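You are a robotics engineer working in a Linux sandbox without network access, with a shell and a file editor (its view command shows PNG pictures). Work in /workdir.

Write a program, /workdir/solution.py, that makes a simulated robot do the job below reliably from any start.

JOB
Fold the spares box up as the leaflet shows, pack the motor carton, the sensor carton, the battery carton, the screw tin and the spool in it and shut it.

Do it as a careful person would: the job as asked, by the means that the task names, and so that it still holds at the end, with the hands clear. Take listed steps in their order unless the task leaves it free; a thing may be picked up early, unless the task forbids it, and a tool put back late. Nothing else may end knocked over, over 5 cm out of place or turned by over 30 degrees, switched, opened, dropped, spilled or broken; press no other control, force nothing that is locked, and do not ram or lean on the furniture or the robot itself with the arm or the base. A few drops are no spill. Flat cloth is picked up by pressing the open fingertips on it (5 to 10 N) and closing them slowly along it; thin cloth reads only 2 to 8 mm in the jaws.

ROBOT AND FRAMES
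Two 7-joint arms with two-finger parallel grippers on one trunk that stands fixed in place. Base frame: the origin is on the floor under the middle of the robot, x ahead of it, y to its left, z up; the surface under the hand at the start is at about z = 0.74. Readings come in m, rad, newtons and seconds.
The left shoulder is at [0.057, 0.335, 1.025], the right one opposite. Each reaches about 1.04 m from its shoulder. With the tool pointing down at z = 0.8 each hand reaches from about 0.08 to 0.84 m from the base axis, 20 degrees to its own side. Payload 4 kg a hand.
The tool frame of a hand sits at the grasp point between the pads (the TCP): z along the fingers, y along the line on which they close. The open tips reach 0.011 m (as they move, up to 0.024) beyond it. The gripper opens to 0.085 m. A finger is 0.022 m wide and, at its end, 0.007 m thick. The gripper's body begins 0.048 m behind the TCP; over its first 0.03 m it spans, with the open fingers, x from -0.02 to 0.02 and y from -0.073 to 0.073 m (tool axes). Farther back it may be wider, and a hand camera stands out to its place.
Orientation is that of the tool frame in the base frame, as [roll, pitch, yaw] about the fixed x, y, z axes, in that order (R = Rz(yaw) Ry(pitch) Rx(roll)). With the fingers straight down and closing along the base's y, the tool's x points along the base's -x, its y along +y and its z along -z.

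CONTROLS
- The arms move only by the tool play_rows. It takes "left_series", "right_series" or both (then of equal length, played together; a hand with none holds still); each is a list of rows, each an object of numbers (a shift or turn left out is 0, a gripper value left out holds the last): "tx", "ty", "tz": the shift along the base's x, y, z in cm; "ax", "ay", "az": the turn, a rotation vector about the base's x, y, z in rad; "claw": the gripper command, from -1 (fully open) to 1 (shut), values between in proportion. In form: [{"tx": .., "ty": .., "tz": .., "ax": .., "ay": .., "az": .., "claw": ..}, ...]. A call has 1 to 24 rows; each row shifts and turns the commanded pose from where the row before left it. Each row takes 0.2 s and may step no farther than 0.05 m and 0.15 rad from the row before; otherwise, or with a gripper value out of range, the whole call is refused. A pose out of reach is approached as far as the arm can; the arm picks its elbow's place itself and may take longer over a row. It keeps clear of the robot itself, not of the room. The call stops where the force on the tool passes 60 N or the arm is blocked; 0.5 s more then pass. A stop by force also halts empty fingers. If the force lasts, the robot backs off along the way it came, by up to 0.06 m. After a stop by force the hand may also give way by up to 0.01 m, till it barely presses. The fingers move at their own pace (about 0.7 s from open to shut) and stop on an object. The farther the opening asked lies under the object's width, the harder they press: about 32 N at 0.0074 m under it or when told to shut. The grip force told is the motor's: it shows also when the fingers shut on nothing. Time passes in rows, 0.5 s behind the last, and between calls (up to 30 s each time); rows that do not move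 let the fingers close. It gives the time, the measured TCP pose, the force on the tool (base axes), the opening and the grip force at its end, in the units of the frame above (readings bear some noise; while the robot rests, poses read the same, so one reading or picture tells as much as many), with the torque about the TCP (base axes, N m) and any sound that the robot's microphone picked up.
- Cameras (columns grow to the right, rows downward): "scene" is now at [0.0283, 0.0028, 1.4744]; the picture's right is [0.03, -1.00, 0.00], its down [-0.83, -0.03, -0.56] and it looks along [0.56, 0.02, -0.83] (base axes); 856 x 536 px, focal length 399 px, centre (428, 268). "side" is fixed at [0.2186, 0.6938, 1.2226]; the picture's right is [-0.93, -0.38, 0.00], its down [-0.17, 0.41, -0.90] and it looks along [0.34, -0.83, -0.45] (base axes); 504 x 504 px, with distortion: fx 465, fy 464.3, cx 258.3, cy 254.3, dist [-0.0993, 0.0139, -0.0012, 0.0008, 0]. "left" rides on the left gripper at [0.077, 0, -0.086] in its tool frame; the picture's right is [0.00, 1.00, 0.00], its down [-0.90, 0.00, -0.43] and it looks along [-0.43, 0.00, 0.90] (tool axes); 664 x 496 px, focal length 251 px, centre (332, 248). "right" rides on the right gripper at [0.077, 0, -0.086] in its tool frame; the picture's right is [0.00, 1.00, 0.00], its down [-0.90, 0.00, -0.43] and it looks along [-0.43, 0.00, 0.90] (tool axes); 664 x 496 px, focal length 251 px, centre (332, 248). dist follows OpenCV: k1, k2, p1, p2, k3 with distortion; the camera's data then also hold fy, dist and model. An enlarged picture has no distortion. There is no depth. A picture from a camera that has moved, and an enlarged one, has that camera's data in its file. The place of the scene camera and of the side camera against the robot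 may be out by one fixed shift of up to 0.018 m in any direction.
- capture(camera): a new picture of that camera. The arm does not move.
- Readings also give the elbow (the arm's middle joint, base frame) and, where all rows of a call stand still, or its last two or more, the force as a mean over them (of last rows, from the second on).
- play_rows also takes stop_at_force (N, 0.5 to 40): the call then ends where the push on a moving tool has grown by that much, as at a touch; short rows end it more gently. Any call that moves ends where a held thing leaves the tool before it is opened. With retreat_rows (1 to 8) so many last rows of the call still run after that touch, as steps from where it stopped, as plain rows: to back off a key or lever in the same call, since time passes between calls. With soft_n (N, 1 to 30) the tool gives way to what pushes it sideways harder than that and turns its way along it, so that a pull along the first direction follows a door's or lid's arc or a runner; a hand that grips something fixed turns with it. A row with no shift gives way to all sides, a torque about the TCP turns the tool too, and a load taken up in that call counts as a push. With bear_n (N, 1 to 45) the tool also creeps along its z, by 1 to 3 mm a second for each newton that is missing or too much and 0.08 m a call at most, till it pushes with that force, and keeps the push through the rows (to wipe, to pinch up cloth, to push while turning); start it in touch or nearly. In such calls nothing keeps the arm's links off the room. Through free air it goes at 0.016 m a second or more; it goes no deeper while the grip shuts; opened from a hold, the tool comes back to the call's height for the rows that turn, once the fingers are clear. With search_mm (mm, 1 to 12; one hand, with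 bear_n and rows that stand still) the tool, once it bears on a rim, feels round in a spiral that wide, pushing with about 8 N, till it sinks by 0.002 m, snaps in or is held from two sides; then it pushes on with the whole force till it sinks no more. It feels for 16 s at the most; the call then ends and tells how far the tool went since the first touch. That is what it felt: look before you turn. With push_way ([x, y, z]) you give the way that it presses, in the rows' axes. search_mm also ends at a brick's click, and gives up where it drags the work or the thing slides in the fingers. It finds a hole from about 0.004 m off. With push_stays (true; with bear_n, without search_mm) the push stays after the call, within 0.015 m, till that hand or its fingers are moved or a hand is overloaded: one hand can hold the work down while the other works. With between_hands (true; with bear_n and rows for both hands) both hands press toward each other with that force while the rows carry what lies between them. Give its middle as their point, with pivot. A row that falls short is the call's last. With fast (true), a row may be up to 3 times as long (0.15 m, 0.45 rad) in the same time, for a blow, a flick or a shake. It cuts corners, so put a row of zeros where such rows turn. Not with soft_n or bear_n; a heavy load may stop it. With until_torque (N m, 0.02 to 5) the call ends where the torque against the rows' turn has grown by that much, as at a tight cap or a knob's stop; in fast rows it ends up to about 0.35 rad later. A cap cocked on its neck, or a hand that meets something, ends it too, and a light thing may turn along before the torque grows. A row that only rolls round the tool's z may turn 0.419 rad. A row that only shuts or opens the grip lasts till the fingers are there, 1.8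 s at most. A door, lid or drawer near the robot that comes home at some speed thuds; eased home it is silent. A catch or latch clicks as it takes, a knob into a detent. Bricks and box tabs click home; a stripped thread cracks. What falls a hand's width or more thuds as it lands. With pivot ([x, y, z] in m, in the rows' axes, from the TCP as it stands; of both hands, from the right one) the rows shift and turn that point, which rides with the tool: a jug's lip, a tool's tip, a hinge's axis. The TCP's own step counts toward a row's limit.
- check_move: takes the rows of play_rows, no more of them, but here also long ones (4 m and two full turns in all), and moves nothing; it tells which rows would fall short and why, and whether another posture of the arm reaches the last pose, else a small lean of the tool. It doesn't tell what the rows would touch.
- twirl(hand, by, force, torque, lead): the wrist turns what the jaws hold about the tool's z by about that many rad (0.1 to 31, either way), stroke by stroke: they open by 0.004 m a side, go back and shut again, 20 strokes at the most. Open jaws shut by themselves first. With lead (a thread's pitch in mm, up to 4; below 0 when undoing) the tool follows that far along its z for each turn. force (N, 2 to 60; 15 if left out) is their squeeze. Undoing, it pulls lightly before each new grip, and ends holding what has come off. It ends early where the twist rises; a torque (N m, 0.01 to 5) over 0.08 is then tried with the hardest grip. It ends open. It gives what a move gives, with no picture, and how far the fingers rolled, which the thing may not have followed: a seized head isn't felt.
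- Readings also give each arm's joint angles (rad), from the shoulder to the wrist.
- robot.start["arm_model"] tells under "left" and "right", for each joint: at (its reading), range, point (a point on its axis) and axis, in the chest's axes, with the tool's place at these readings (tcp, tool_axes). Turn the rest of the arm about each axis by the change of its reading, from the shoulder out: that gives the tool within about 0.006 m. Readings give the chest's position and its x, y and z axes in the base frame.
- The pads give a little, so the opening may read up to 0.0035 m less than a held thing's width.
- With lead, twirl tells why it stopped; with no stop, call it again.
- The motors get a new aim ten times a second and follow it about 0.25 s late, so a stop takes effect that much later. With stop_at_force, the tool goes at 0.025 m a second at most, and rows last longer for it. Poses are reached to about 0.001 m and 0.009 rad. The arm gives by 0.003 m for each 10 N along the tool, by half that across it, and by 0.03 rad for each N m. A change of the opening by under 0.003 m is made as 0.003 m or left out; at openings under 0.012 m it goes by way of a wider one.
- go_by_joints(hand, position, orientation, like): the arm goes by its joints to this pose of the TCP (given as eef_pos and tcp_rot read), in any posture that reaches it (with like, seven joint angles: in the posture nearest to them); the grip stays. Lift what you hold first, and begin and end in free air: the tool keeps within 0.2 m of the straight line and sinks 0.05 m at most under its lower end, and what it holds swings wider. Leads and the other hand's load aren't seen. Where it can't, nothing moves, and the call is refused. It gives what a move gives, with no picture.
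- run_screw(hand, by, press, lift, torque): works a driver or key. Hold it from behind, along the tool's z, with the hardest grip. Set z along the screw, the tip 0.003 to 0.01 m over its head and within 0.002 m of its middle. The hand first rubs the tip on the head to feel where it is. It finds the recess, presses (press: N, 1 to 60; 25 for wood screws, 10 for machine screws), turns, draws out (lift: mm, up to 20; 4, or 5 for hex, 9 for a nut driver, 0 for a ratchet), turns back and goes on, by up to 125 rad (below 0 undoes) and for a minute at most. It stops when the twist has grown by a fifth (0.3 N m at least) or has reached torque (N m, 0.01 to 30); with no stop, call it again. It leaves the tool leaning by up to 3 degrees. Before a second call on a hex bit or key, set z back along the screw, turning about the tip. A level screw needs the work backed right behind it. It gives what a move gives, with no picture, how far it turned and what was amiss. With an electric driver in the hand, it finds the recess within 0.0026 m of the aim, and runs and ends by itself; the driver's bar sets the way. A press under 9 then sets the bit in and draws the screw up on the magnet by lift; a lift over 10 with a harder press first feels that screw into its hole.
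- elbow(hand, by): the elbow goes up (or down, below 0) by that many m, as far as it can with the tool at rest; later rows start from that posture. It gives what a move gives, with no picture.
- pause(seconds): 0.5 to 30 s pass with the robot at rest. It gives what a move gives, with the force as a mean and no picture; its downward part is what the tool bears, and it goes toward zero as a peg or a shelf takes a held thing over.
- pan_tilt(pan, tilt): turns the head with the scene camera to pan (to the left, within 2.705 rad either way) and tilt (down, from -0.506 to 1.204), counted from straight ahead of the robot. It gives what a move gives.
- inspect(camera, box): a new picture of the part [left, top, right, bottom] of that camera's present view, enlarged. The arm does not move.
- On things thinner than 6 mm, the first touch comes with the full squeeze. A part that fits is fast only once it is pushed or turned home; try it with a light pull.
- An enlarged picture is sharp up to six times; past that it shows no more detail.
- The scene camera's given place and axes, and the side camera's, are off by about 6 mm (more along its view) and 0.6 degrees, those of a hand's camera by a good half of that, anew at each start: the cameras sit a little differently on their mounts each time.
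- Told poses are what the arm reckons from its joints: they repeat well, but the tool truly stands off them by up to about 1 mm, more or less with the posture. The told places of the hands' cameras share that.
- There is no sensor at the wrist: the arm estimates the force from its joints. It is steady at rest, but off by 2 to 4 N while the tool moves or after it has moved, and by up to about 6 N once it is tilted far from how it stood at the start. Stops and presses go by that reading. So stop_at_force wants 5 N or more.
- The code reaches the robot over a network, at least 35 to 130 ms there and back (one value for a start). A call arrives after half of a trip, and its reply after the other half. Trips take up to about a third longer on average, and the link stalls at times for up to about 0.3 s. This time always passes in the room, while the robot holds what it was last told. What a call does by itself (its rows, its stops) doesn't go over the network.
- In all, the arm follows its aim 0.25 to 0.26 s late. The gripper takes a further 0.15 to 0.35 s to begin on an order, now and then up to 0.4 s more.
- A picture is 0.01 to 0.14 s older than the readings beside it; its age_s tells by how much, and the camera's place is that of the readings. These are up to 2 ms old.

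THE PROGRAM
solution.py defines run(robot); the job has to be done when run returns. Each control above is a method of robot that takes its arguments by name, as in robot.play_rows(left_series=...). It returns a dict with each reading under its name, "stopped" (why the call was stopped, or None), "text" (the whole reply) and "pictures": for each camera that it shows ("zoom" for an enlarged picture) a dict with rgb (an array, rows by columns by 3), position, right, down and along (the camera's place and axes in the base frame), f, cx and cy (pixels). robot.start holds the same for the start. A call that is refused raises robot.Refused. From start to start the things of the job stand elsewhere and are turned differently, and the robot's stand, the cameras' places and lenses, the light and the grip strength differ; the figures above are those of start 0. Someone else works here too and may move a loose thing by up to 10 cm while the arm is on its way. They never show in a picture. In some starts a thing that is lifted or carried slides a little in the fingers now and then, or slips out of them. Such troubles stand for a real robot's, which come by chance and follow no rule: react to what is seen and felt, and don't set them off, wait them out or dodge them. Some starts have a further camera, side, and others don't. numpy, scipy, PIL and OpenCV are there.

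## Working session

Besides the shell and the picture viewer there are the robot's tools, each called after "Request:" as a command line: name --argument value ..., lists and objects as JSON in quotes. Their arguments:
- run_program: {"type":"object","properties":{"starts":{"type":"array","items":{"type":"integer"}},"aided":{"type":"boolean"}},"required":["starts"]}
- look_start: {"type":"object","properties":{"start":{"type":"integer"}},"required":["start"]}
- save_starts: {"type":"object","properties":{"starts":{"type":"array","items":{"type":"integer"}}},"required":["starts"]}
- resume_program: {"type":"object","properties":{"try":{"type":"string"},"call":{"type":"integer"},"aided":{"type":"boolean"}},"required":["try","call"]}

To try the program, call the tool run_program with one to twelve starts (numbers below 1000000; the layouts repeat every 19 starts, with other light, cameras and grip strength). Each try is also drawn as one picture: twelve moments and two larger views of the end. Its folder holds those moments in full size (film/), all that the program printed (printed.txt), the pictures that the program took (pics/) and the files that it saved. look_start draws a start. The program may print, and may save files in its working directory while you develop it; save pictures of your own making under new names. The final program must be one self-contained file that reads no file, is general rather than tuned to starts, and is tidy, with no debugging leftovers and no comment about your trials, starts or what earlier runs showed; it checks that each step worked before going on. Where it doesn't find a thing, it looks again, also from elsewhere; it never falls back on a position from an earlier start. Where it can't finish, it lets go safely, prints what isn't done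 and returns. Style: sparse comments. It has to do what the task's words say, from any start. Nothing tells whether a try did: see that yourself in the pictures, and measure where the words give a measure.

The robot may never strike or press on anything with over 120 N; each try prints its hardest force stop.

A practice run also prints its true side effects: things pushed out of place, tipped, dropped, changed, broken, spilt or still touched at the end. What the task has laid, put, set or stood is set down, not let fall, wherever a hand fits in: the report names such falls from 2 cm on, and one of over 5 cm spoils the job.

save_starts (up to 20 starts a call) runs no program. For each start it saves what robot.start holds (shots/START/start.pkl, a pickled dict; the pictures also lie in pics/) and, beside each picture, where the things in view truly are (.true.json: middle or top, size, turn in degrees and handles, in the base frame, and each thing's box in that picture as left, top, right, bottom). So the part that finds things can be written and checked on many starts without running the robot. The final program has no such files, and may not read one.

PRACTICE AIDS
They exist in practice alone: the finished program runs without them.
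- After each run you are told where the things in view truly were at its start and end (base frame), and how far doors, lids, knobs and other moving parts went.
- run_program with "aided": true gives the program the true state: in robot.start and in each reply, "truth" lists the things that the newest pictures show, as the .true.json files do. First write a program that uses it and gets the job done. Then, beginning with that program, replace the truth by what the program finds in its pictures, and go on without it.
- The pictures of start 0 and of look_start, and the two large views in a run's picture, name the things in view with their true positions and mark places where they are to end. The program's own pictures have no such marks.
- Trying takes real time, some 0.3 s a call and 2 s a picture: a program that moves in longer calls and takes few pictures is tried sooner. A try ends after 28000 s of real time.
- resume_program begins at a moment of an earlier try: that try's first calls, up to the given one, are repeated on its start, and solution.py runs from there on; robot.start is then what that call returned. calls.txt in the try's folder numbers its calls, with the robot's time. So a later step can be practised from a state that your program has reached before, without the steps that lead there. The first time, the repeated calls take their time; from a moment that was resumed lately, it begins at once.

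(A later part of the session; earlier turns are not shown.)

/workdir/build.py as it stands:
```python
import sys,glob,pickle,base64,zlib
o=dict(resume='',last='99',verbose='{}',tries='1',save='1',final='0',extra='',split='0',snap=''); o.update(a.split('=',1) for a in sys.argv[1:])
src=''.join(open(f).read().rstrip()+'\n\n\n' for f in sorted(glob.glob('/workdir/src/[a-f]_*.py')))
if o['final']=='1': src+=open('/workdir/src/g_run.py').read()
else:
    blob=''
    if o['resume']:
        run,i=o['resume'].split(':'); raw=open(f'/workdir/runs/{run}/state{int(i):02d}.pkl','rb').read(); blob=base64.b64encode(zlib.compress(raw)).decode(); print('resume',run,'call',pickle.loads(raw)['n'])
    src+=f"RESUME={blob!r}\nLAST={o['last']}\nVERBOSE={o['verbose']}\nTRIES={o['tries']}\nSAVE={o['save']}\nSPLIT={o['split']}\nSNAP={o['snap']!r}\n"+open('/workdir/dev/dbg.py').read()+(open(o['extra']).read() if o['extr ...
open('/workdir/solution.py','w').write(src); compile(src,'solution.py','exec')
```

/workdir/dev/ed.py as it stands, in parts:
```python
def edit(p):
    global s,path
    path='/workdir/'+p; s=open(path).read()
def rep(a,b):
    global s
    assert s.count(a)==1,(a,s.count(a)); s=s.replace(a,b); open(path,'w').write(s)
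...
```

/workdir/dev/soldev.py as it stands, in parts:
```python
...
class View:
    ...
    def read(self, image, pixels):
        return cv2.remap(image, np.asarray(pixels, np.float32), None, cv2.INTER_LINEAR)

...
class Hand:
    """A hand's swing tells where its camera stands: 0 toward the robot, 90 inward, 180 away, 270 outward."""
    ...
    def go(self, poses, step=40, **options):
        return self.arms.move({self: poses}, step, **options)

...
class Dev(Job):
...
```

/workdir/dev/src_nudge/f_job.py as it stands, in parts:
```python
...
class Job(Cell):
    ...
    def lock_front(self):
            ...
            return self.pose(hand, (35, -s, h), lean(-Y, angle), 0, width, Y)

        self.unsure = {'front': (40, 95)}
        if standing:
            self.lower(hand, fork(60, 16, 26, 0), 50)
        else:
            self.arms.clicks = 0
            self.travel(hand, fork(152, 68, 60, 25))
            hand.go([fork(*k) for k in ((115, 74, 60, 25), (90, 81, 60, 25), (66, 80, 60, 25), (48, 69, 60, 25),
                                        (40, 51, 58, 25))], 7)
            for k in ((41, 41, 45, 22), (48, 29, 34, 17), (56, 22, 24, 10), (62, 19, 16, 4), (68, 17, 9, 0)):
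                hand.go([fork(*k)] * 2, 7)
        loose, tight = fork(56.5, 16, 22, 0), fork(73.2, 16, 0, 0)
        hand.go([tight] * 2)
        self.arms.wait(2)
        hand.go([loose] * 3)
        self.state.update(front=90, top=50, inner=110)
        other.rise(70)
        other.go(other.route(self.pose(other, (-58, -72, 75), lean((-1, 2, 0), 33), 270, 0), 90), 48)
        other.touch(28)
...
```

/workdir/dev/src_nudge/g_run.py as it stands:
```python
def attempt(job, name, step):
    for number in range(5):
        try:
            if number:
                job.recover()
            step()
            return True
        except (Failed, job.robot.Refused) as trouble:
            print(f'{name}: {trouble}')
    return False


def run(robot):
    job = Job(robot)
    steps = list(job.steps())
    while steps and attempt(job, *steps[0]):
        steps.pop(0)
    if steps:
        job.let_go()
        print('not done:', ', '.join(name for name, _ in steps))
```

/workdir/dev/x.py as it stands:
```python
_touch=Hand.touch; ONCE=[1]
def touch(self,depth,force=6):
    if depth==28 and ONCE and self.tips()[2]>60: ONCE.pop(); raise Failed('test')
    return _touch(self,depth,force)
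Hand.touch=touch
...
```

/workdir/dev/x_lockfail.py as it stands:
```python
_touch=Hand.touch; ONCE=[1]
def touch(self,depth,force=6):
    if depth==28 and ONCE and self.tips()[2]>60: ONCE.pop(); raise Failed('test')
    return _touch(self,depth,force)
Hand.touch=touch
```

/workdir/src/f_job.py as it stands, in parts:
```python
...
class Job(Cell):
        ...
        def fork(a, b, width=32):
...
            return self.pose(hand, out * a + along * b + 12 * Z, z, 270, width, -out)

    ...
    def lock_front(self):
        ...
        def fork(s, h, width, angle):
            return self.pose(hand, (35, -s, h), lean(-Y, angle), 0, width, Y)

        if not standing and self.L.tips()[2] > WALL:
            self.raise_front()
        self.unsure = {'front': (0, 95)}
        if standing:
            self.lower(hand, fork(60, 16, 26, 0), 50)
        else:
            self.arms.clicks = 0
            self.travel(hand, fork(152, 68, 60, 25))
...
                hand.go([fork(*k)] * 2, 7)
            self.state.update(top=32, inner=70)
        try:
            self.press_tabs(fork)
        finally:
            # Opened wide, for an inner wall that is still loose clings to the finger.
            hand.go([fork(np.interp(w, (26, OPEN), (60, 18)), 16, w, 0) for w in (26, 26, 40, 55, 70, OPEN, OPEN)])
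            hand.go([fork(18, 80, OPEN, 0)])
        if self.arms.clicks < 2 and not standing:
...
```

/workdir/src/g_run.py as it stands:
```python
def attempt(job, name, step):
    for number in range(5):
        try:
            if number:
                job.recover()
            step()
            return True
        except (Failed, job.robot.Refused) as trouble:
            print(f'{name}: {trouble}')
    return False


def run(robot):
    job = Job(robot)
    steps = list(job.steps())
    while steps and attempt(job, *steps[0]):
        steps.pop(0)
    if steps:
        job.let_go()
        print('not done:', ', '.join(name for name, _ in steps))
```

Request:
resume_program --try "057_start31" --call 201 --aided true

```text
start 31: the program ran to its end; ended at 503 s after 32 calls; force stops 0; side effects: none; picture: runs/067_start31/film.png
truly, at the start (base frame, m): spares box middle [0.431, -0.111, 0.741], turned -169.0 degrees; motor carton middle [0.636, 0.09, 0.75], turned 80.0 degrees; spares box inside top [0.431, -0.112, 0.743], turned -169.0 degrees; sensor carton middle [0.502, 0.135, 0.749], turned -91.0 degrees; battery carton middle [0.673, -0.168, 0.748], turned -94.0 degrees; screw tin middle [0.626, -0.261, 0.748], turned -158.0 degrees; spool middle [0.636, -0.082, 0.749], turned 170.0 degrees; spares box lid middle [0.467, -0.304, 0.741], turned to 0.0 degrees (shut 90.0, open 0.0); spares box back wall middle [0.449, -0.21, 0.741], turned to -0.0 degrees (shut 90.0, open 0.0); spares box left lid wing middle [0.571, -0.287, 0.741], turned to 0.0 degrees (shut 90.0, open 0.0); spares box right lid wing middle [0.364, -0.326, 0.741], turned to 0.0 degrees (shut 90.0, open 0.0); spares box lid flap middle [0.484,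 -0.393, 0.741], turned to 0.0 degrees (shut 90.0, open 0.0); contact cleaner bottle middle [0.525, -0.458, 0.79], turned -90.0 degrees; spares box left back ear middle [0.563, -0.188, 0.741], turned to 0.0 degrees (shut 90.0, open 0.0); glue remover bottle middle [0.465, -0.458, 0.777], turned -90.0 degrees; spares box left front ear middle [0.525, 0.011, 0.741], turned to -0.0 degrees (shut 90.0, open 0.0)
truly, at the end (base frame, m): spares box middle [0.44, 0.07, 0.742], turned -177.0 degrees; motor carton middle [0.636, 0.09, 0.75], turned 80.0 degrees; spares box inside top [0.44, 0.068, 0.743], turned -177.0 degrees; sensor carton middle [0.575, 0.256, 0.749], turned -91.0 degrees; battery carton middle [0.673, -0.168, 0.748], turned -94.0 degrees; screw tin middle [0.626, -0.261, 0.748], turned -158.0 degrees; spool middle [0.636, -0.082, 0.749], turned 170.0 degrees; alcohol bottle middle [0.403, -0.458, 0.786], turned -90.0 degrees; glue remover bottle middle [0.465, -0.458, 0.777], turned -90.0 degrees; flux bottle middle [0.342, -0.458, 0.772], turned -90.0 degrees; contact cleaner bottle middle [0.525, -0.458, 0.79], turned -90.0 degrees; lens fluid bottle middle [0.285, -0.458, 0.781], turned -90.0 degrees; main controller module middle [0.525, 0.447, 0.746], turned -90.0 degrees; motor driver module middle [0.587, 0.46, 0.75], turned -90.0 degrees; spares box lid flap middle [0.453, -0.217, 0.742], turned to 0.1 degrees (shut 90.0, open 0.0); cleaning caddy middle [0.37, -0.65, 0.754], turned -90.0 degrees
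truly, parts that move: spares box lid turns from 90 (shut) to 0 (open) degrees: 0 at the start, 0 to 0 on the way, 0 at the end; spares box back wall turns from 90 (shut) to 0 (open) degrees: -0 at the start, -0 to -0 on the way, 0 at the end; spares box left lid wing turns from 90 (shut) to 0 (open) degrees: 0 at the start, 0 to 0.1 on the way, 0.1 at the end; spares box right lid wing turns from 90 (shut) to 0 (open) degrees: 0 at the start, 0 to 0.1 on the way, 0.1 at the end; spares box lid flap turns from 90 (shut) to 0 (open) degrees: 0 at the start, 0 to 0.1 on the way, 0.1 at the end; spares box left back ear turns from 90 (shut) to 0 (open) degrees: 0 at the start, 0 to 86.4 on the way, 86.4 at the end; spares box left front ear turns from 90 (shut) to 0 (open) degrees: -0 at the start, -0 to 90.9 on the way, 89.6 at the end; spares box right back ear turns from 90 (shut) to 0 (open) degrees: 87.2 at the start, 87.1 to 87.2 on the way, 87.1 at the end
   . 209 F [ 33 -74  19] w9 [ 3 -2  7] L [ 0 29  2] w0 [ 4  5 34] fr=91 to=56 in=123 box -1 0
   . 210 F [ 33 -74  19] w9 [ 3 -2  6] L [ 0 29  2] w0 [ 4  5 34] fr=91 to=58 in=121 box -1 0
   . 211 F [ 33 -67  18] w23 [ 1 -3  3] L [ 0 29  2] w0 [ 4  5 34] fr=90 to=45 in=112 box -1 0
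   . 212 F [ 33 -67  17] w22 [ 1 -1  1] L [ 4 30 54] w0 [ 0  0 -1] fr=89 to=45 in=112 box -1 0
   . 213 F [ 33 -68  17] w23 [ 1 -1  0] L [-36 -39  90] w0 [-1 -1 -1] fr=89 to=45 in=112 box -1 0
   . 214 F [ 33 -68  17] w23 [ 1 -1  0] L [-57 -72  75] w0 [0 0 0] fr=89 to=45 in=112 box -1 -1
   . 215 F [ 33 -68  17] w23 [ 1 -1 -1] L [-57 -71  53] w0 [0 0 1] fr=89 to=46 in=112 box -1 -1
   . 216 F [ 33 -68  17] w22 [-1 -3 -2] L [-57 -71  48] w0 [ 5  6 29] fr=89 to=91 in=70 box -2 0
   . 217 F [ 33 -68  17] w22 [-1 -3 -2] L [-58 -72  48] w0 [ 5  7 33] fr=89 to=92 in=69 box -3 -1
   . 218 F [ 33 -72  17] w19 [-1  0  2] L [-59 -72  48] w0 [ 5  5 34] fr=89 to=87 in=77 box -2 -3
   . 219 F [ 33 -74  18] w15 [ 0 -3  3] L [-58 -69  48] w0 [-1 -1  6] fr=90 to=74 in=96 box -2 -3
   . 220 F [ 33 -75  18] w13 [ 0 -4  6] L [-58 -69  48] w0 [ 6  7 34] fr=89 to=71 in=103 box -2 -3
   . 221 F [ 34 -75  17] w16 [ 1 -4  0] L [-59 -71  48] w0 [ 5  5 34] fr=89 to=71 in=104 box -2 -4
   . 222 F [ 34 -75  17] w16 [ 1 -4  0] L [-59 -71  48] w0 [ 4  5 34] fr=89 to=71 in=103 box -3 -4
   . 223 F [ 34 -76  17] w10 [ 1 -6  2] L [-59 -70  47] w0 [ 4  7 34] fr=90 to=73 in=107 box -4 -3
   . 224 F [ 34 -74  17] w10 [ 3 -4  4] L [-59 -67  48] w0 [-1  0  4] fr=90 to=73 in=107 box -4 -2
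   . 225 F [ 34 -75  17] w10 [ 1 -6  3] L [-59 -69  47] w0 [ 7 10 38] fr=90 to=76 in=104 box -4 -2
  !! 226 ['heard: click, click']
   . 226 F [ 34 -75  17] w16 [ 2 -4  0] L [-59 -72  45] w0 [ 5  6 37] fr=90 to=93 in=87 box -5 -3
   . 227 F [ 34 -74  17] w16 [ 1 -3  0] L [-60 -72  45] w0 [ 4  6 36] fr=90 to=95 in=86 box -6 -3
   . 228 F [ 33 -74  17] w15 [ 2  0 -1] L [-56 -67  66] w0 [-1 -1 -2] fr=89 to=93 in=86 box -6 -3
tight 232r7
9:201
END 10 call 233 x=440 y=70 ya=-177 li=0 ba=0 wi-=0 wi+=0 fl=0 be-=86 fe-=90 fe+=90 in=86 to=93 fr=89 si+=90 si-=90 be+=87
```

```bash
cd /workdir; head -14 runs/066_start31/printed.txt | cut -c1-130; python3 - <<'E'
exec(open('dev/ed.py').read())
edit('src/f_job.py')
rep("""            hand.go([fork(*k) for k in ((115, 74, 60, 25), (90, 81, 60, 25), (66, 80, 60, 25), (48, 69, 60, 25),
                                        (40, 51, 58, 25))], 7)
            for k in ((41, 41, 45, 22), (48, 29, 34, 17), (56, 22, 24, 10), (62, 19, 16, 4), (68, 17, 9, 0)):
""","""            over = [(115, 74, 60, 25), (90, 81, 60, 25), (66, 80, 60, 25), (48, 69, 60, 25), (40, 51, 58, 25)]
            down = [(41, 41, 45, 22), (48, 29, 34, 17), (56, 22, 24, 10), (62, 19, 16, 4), (68, 17, 9, 0)]
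            if self.state['inner'] > 50:
                over[3:], down[:2] = [(52, 70, 60, 35)], [(52, 62, 42, 35), (52, 46, 36, 28), (53, 32, 30, 17)]
            hand.go([fork(*k) for k in over], 7)
            for k in down:
""")
E
cat dev/x_lockfail.py > dev/x.py; cat >> dev/x.py <<'E'
_rf=Dev.raise_front
def rf(self):
    _rf(self); self.robot.verbose=['front','top','inner']
Dev.raise_front=rf
_bear=Hand.bear
def bear(self,force,shift=0):
    if force<10: self.arms.robot.verbose=False
    _bear(self,force,shift)
Hand.bear=bear
E
python3 build.py resume=057_start31:9 last=9 tries=2 extra=dev/x.py
```

```text
FAILED 216 lock the front wall : test
   . 257 F [ 36 -71  25] w49 [ 2  0 10] L [ 0 29  2] w0 [ 2  8 35] fr=69 to=18 in=104 box -0 -0
   . 258 F [ 36 -71  25] w49 [2 0 8] L [ 0 29  2] w0 [ 2  8 35] fr=69 to=18 in=104 box -1 -0
   . 259 F [ 35 -70  25] w49 [ 2 -7 10] L [ 0 29  2] w0 [ 2  7 35] fr=70 to=18 in=104 box -1 -0
   . 260 F [ 35 -69  24] w49 [ 2 -5 12] L [ 4 29 54] w0 [ 0 -1 -2] fr=70 to=18 in=103 box -1 1
   . 261 F [ 35 -68  24] w49 [ 1 -4 10] L [-38 -39  90] w0 [-1 -2 -1] fr=70 to=19 in=103 box -1 1
   . 262 F [ 35 -68  24] w49 [ 1 -4  8] L [-57 -71  76] w0 [-1 -1  0] fr=70 to=19 in=103 box -1 2
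   . 263 F [ 35 -68  24] w49 [ 0 -2 -1] L [-56 -71  54] w0 [ 0 -1  1] fr=70 to=19 in=103 box -1 2
   . 264 F [ 34 -69  24] w49 [-3 -2 -1] L [-57 -72  52] w0 [ 7  4 33] fr=70 to=19 in=104 box -2 1
   . 265 F [ 34 -69  24] w49 [-4 -2 -1] L [-57 -72  52] w0 [ 6  4 33] fr=71 to=18 in=104 box -2 1
   . 266 F [ 34 -71  24] w49 [-4  3  0] L [-57 -73  52] w0 [ 5  2 33] fr=71 to=18 in=104 box -1 -1
   . 267 F [ 35 -72  24] w49 [-1  2  0] L [-57 -69  52] w0 [-1 -2  6] fr=71 to=18 in=104 box -0 -2
   . 268 F [ 35 -73  24] w49 [-1  2  0] L [-57 -70  51] w0 [ 6  5 34] fr=71 to=18 in=104 box -0 -3
   . 269 F [ 34 -73  24] w49 [-2  2  0] L [-57 -71  51] w0 [ 5  5 34] fr=72 to=18 in=104 box -1 -4
resume 057_start31 call 201
```

Request:
resume_program --try "057_start31" --call 201 --aided true

```text
start 31: the program ran to its end; ended at 592 s after 76 calls; force stops 0; side effects: none; picture: runs/068_start31/film.png
truly, at the start (base frame, m): spares box middle [0.431, -0.111, 0.741], turned -169.0 degrees; motor carton middle [0.636, 0.09, 0.75], turned 80.0 degrees; spares box inside top [0.431, -0.112, 0.743], turned -169.0 degrees; sensor carton middle [0.502, 0.135, 0.749], turned -91.0 degrees; battery carton middle [0.673, -0.168, 0.748], turned -94.0 degrees; screw tin middle [0.626, -0.261, 0.748], turned -158.0 degrees; spool middle [0.636, -0.082, 0.749], turned 170.0 degrees; spares box lid middle [0.467, -0.304, 0.741], turned to 0.0 degrees (shut 90.0, open 0.0); spares box back wall middle [0.449, -0.21, 0.741], turned to -0.0 degrees (shut 90.0, open 0.0); spares box left lid wing middle [0.571, -0.287, 0.741], turned to 0.0 degrees (shut 90.0, open 0.0); spares box right lid wing middle [0.364, -0.326, 0.741], turned to 0.0 degrees (shut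 90.0, open 0.0); spares box lid flap middle [0.484, -0.393, 0.741], turned to 0.0 degrees (shut 90.0, open 0.0); contact cleaner bottle middle [0.525, -0.458, 0.79], turned -90.0 degrees; spares box left back ear middle [0.563, -0.188, 0.741], turned to 0.0 degrees (shut 90.0, open 0.0); glue remover bottle middle [0.465, -0.458, 0.777], turned -90.0 degrees; spares box left front ear middle [0.525, 0.011, 0.741], turned to -0.0 degrees (shut 90.0, open 0.0)
truly, at the end (base frame, m): spares box middle [0.444, 0.072, 0.742], turned -178.0 degrees; motor carton middle [0.667, 0.116, 0.75], turned 1.0 degrees; spares box inside top [0.444, 0.07, 0.743], turned -178.0 degrees; sensor carton middle [0.575, 0.256, 0.749], turned -91.0 degrees; battery carton middle [0.673, -0.168, 0.748], turned -94.0 degrees; screw tin middle [0.626, -0.261, 0.748], turned -158.0 degrees; spool middle [0.636, -0.082, 0.749], turned 170.0 degrees; alcohol bottle middle [0.403, -0.458, 0.786], turned -90.0 degrees; glue remover bottle middle [0.465, -0.458, 0.777], turned -90.0 degrees; flux bottle middle [0.342, -0.458, 0.772], turned -90.0 degrees; contact cleaner bottle middle [0.525, -0.458, 0.79], turned -90.0 degrees; lens fluid bottle middle [0.285, -0.458, 0.781], turned -90.0 degrees; main controller module middle [0.525, 0.447, 0.746], turned -90.0 degrees; motor driver module middle [0.587, 0.46, 0.75], turned -90.0 degrees; spares box lid flap middle [0.456, -0.215, 0.742], turned to 0.0 degrees (shut 90.0, open 0.0); cleaning caddy middle [0.37, -0.65, 0.754], turned -90.0 degrees
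truly, parts that move: spares box lid turns from 90 (shut) to 0 (open) degrees: 0 at the start, 0 to 0 on the way, 0 at the end; spares box back wall turns from 90 (shut) to 0 (open) degrees: -0 at the start, -0 to 0.1 on the way, 0 at the end; spares box left lid wing turns from 90 (shut) to 0 (open) degrees: 0 at the start, 0 to 0.1 on the way, 0.1 at the end; spares box right lid wing turns from 90 (shut) to 0 (open) degrees: 0 at the start, 0 to 0.1 on the way, 0.1 at the end; spares box lid flap turns from 90 (shut) to 0 (open) degrees: 0 at the start, 0 to 0 on the way, 0 at the end; spares box left back ear turns from 90 (shut) to 0 (open) degrees: 0 at the start, 0 to 86.4 on the way, 86.3 at the end; spares box left front ear turns from 90 (shut) to 0 (open) degrees: -0 at the start, -0 to 92.7 on the way, 89.6 at the end; spares box right back ear turns from 90 (shut) to 0 (open) degrees: 87.2 at the start, 86.9 to 87.2 on the way, 86.9 at the end
FAILED 216 lock the front wall : test
   . 250 F [  35 -179   55] w60 [2 0 0] L [ 1 30  2] w0 [ 2  8 34] fr=52 to=30 in=71 box -1 1
   . 251 F [ 36 -76  54] w60 [ 1 -2 -1] L [ 1 30  2] w0 [ 2  8 35] fr=57 to=30 in=71 box -1 -0
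   . 252 F [ 35 -70  51] w43 [ 0 -2 -1] L [ 1 30  2] w0 [ 2  7 34] fr=75 to=30 in=71 box -1 -0
   . 253 F [ 36 -67  39] w36 [3 0 2] L [ 1 30  2] w0 [ 2  7 34] fr=80 to=33 in=81 box -1 -0
   . 254 F [ 36 -67  29] w28 [2 1 2] L [ 1 30  2] w0 [ 1  6 35] fr=86 to=38 in=100 box -1 -0
   . 255 F [ 36 -68  21] w25 [1 0 1] L [ 1 30  2] w0 [ 1  6 35] fr=88 to=44 in=109 box -1 -0
   . 256 F [ 36 -70  19] w17 [ 0 -1  0] L [ 1 29  2] w0 [ 1  6 36] fr=90 to=45 in=120 box -1 -0
   . 257 F [ 36 -73  18] w12 [ 2 -1  1] L [ 1 29  2] w0 [ 1  6 35] fr=90 to=51 in=123 box -1 -0
   . 258 F [ 36 -74  18] w9 [ 3 -1  3] L [ 1 29  2] w0 [ 1  6 35] fr=91 to=56 in=123 box -1 -0
   . 259 F [ 36 -74  18] w9 [ 3 -1  3] L [ 1 29  2] w0 [ 1  6 35] fr=91 to=58 in=121 box -1 -0
   . 260 F [ 36 -68  17] w23 [4 0 1] L [ 1 29  2] w0 [ 1  6 35] fr=90 to=46 in=111 box -1 -0
   . 261 F [ 35 -68  17] w23 [3 0 0] L [ 4 31 53] w0 [-1 -1 -1] fr=89 to=46 in=112 box -1 -0
   . 262 F [ 35 -68  17] w23 [3 0 0] L [-37 -40  90] w0 [ 0 -2 -1] fr=89 to=46 in=112 box -1 -0
   . 263 F [ 35 -68  17] w23 [3 0 0] L [-57 -74  75] w0 [-2  0  0] fr=89 to=46 in=112 box -1 -0
   . 264 F [ 35 -68  17] w23 [3 0 0] L [-56 -74  55] w0 [-1  1  1] fr=89 to=46 in=112 box -1 -0
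   . 265 F [ 34 -69  17] w22 [ 0 -3  0] L [-57 -73  49] w0 [ 8  6 31] fr=89 to=90 in=72 box -2 -0
   . 266 F [ 34 -69  17] w22 [ 0 -3  0] L [-58 -73  49] w0 [ 6  5 32] fr=89 to=91 in=71 box -4 -1
   . 267 F [ 35 -72  17] w18 [0 2 1] L [-58 -74  50] w0 [ 6  4 33] fr=89 to=85 in=80 box -3 -2
  !! 270 ['heard: click, click']
tight 220r7 240l7 276r7
9:201
END 10 call 277 x=444 y=72 ya=-178 li=0 ba=0 wi-=0 wi+=0 fl=0 be-=86 fe-=90 fe+=90 in=87 to=92 fr=89 si+=90 si-=90 be+=87
```

```bash
cd /workdir && python3 build.py final=1 && wc solution.py && awk 'length>120' solution.py | head && python3 -m pyflakes solution.py 2>&1 | head; python3 -c "import ast;ast.parse(open('solution.py').read())"; diff dev/final_v1b.py solution.py
```

```text
 1444  8001 66549 solution.py
python3.13: No module named pyflakes
1059c1059,1060
<             options.append((abs(shift) + 5 * crowded.sum() + 60 * on_seam + 25 * moves, goal))
---
>             stretch = max(0, np.hypot(goal['x'] - 60, 335 + abs(35 + shift)) - 620)
>             options.append((abs(shift) + 5 * crowded.sum() + 60 * on_seam + 25 * moves + 3 * stretch, goal))
1180c1181
<             z = unit(lean(-X, 5 * near) - along * np.interp(b, (65, 102), (.45, 0)))
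---
>             z = unit(lean(-out, 5) - along * np.interp(b, (65, 102), (.45, 0)))
1212a1214,1236
>     def press_tabs(self, fork):
>         """Hand F holds the inner wall against the front wall, and hand L presses their top till the tabs click."""
>         F, L = self.F, self.L
>         tight = fork(73.2, 16, 0, 0)
>         F.go([tight] * 2)
>         self.arms.wait(2)
>         F.go([fork(56.5, 16, 22, 0)] * 3)
>         L.rise(70)
>         aside = np.interp(self.state['x'], (480, 540), (-1, -.35))
>         L.go(L.route(self.pose(L, (-58, -72, 75), lean((aside, 2, 0), 33), 270, 0), 90), 48)
>         L.touch(28)
>         L.bear(34, 4 * box_frame(self.state)[0][:, 1])
>         self.arms.wait(4)
>         for light, hard in ((6, 34), (4, 38), (3, 40), (2, 40), (1, 41), (1, 41)):
>             F.go([tight] * 3)
>             L.bear(light)
>             L.bear(hard)
>             F.go([fork(66, 16, 15, 0)] * 3)
>             self.arms.wait(3)
>             if self.arms.clicks >= 2:
>                 break
>         L.rise(50)
> 
1214,1215c1238,1239
<         """One hand rolls the inner wall over and holds it; the other presses the wall's top till the tabs click."""
<         hand, other, standing = self.F, self.L, self.state['front'] > 82
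---
>         """The fingers roll the inner wall over the front wall and down its inside."""
>         hand, standing = self.F, self.state['front'] > 82
1220c1244,1246
<         self.unsure = {'front': (40, 95)}
---
>         if not standing and self.L.tips()[2] > WALL:
>             self.raise_front()
>         self.unsure = {'front': (0, 95)}
1226,1228c1252,1257
<             hand.go([fork(*k) for k in ((115, 74, 60, 25), (90, 81, 60, 25), (66, 80, 60, 25), (48, 69, 60, 25),
<                                         (40, 51, 58, 25))], 7)
<             for k in ((41, 41, 45, 22), (48, 29, 34, 17), (56, 22, 24, 10), (62, 19, 16, 4), (68, 17, 9, 0)):
---
>             over = [(115, 74, 60, 25), (90, 81, 60, 25), (66, 80, 60, 25), (48, 69, 60, 25), (40, 51, 58, 25)]
>             down = [(41, 41, 45, 22), (48, 29, 34, 17), (56, 22, 24, 10), (62, 19, 16, 4), (68, 17, 9, 0)]
>             if self.state['inner'] > 50:
>                 over[3:], down[:2] = [(52, 70, 60, 35)], [(52, 62, 42, 35), (52, 46, 36, 28), (53, 32, 30, 17)]
>             hand.go([fork(*k) for k in over], 7)
>             for k in down:
1230,1249c1259,1267
<         loose, tight = fork(56.5, 16, 22, 0), fork(73.2, 16, 0, 0)
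<         hand.go([tight] * 2)
<         self.arms.wait(2)
<         hand.go([loose] * 3)
<         self.state.update(front=90, top=50, inner=110)
<         other.rise(70)
<         other.go(other.route(self.pose(other, (-58, -72, 75), lean((-1, 2, 0), 33), 270, 0), 90), 48)
<         other.touch(28)
<         other.bear(34, 4 * box_frame(self.state)[0][:, 1])
<         self.arms.wait(4)
<         for light, hard in ((6, 34), (4, 38), (3, 40), (2, 40), (1, 41), (1, 41)):
<             hand.go([tight] * 3)
<             other.bear(light)
<             other.bear(hard)
<             hand.go([fork(66, 16, 15, 0)] * 3)
<             self.arms.wait(3)
<             if self.arms.clicks >= 2:
<                 break
<         other.rise(50)
<         hand.go([fork(60, 16, 26, 0)] * 3 + [fork(60, 80, 26, 0)])
---
>             self.state.update(top=32, inner=70)
>         try:
>             self.press_tabs(fork)
>         finally:
>             # Opened wide, for an inner wall that is still loose clings to the finger.
>             hand.go([fork(np.interp(w, (26, OPEN), (60, 18)), 16, w, 0) for w in (26, 26, 40, 55, 70, OPEN, OPEN)])
>             hand.go([fork(18, 80, OPEN, 0)])
>         if self.arms.clicks < 2 and not standing:
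>             raise Failed('the tabs did not click')
1253c1271
<         if self.state['front'] < 82 or self.arms.clicks < 2 and not standing:
---
>         if self.state['front'] < 82:
```

```bash
cd /workdir && cp solution.py dev/final_v2.py && rm -rf dev/src_v2 && cp -r src dev/src_v2 && python3 -c "
for s in range(300,345): print(s, s%19, end=' | ')"
```

```text
300 15 | 301 16 | 302 17 | 303 18 | 304 0 | 305 1 | 306 2 | 307 3 | 308 4 | 309 5 | 310 6 | 311 7 | 312 8 | 313 9 | 314 10 | 315 11 | 316 12 | 317 13 | 318 14 | 319 15 | 320 16 | 321 17 | 322 18 | 323 0 | 324 1 | 325 2 | 326 3 | 327 4 | 328 5 | 329 6 | 330 7 | 331 8 | 332 9 | 333 10 | 334 11 | 335 12 | 336 13 | 337 14 | 338 15 | 339 16 | 340 17 | 341 18 | 342 0 | 343 1 | 344 2 | 
```

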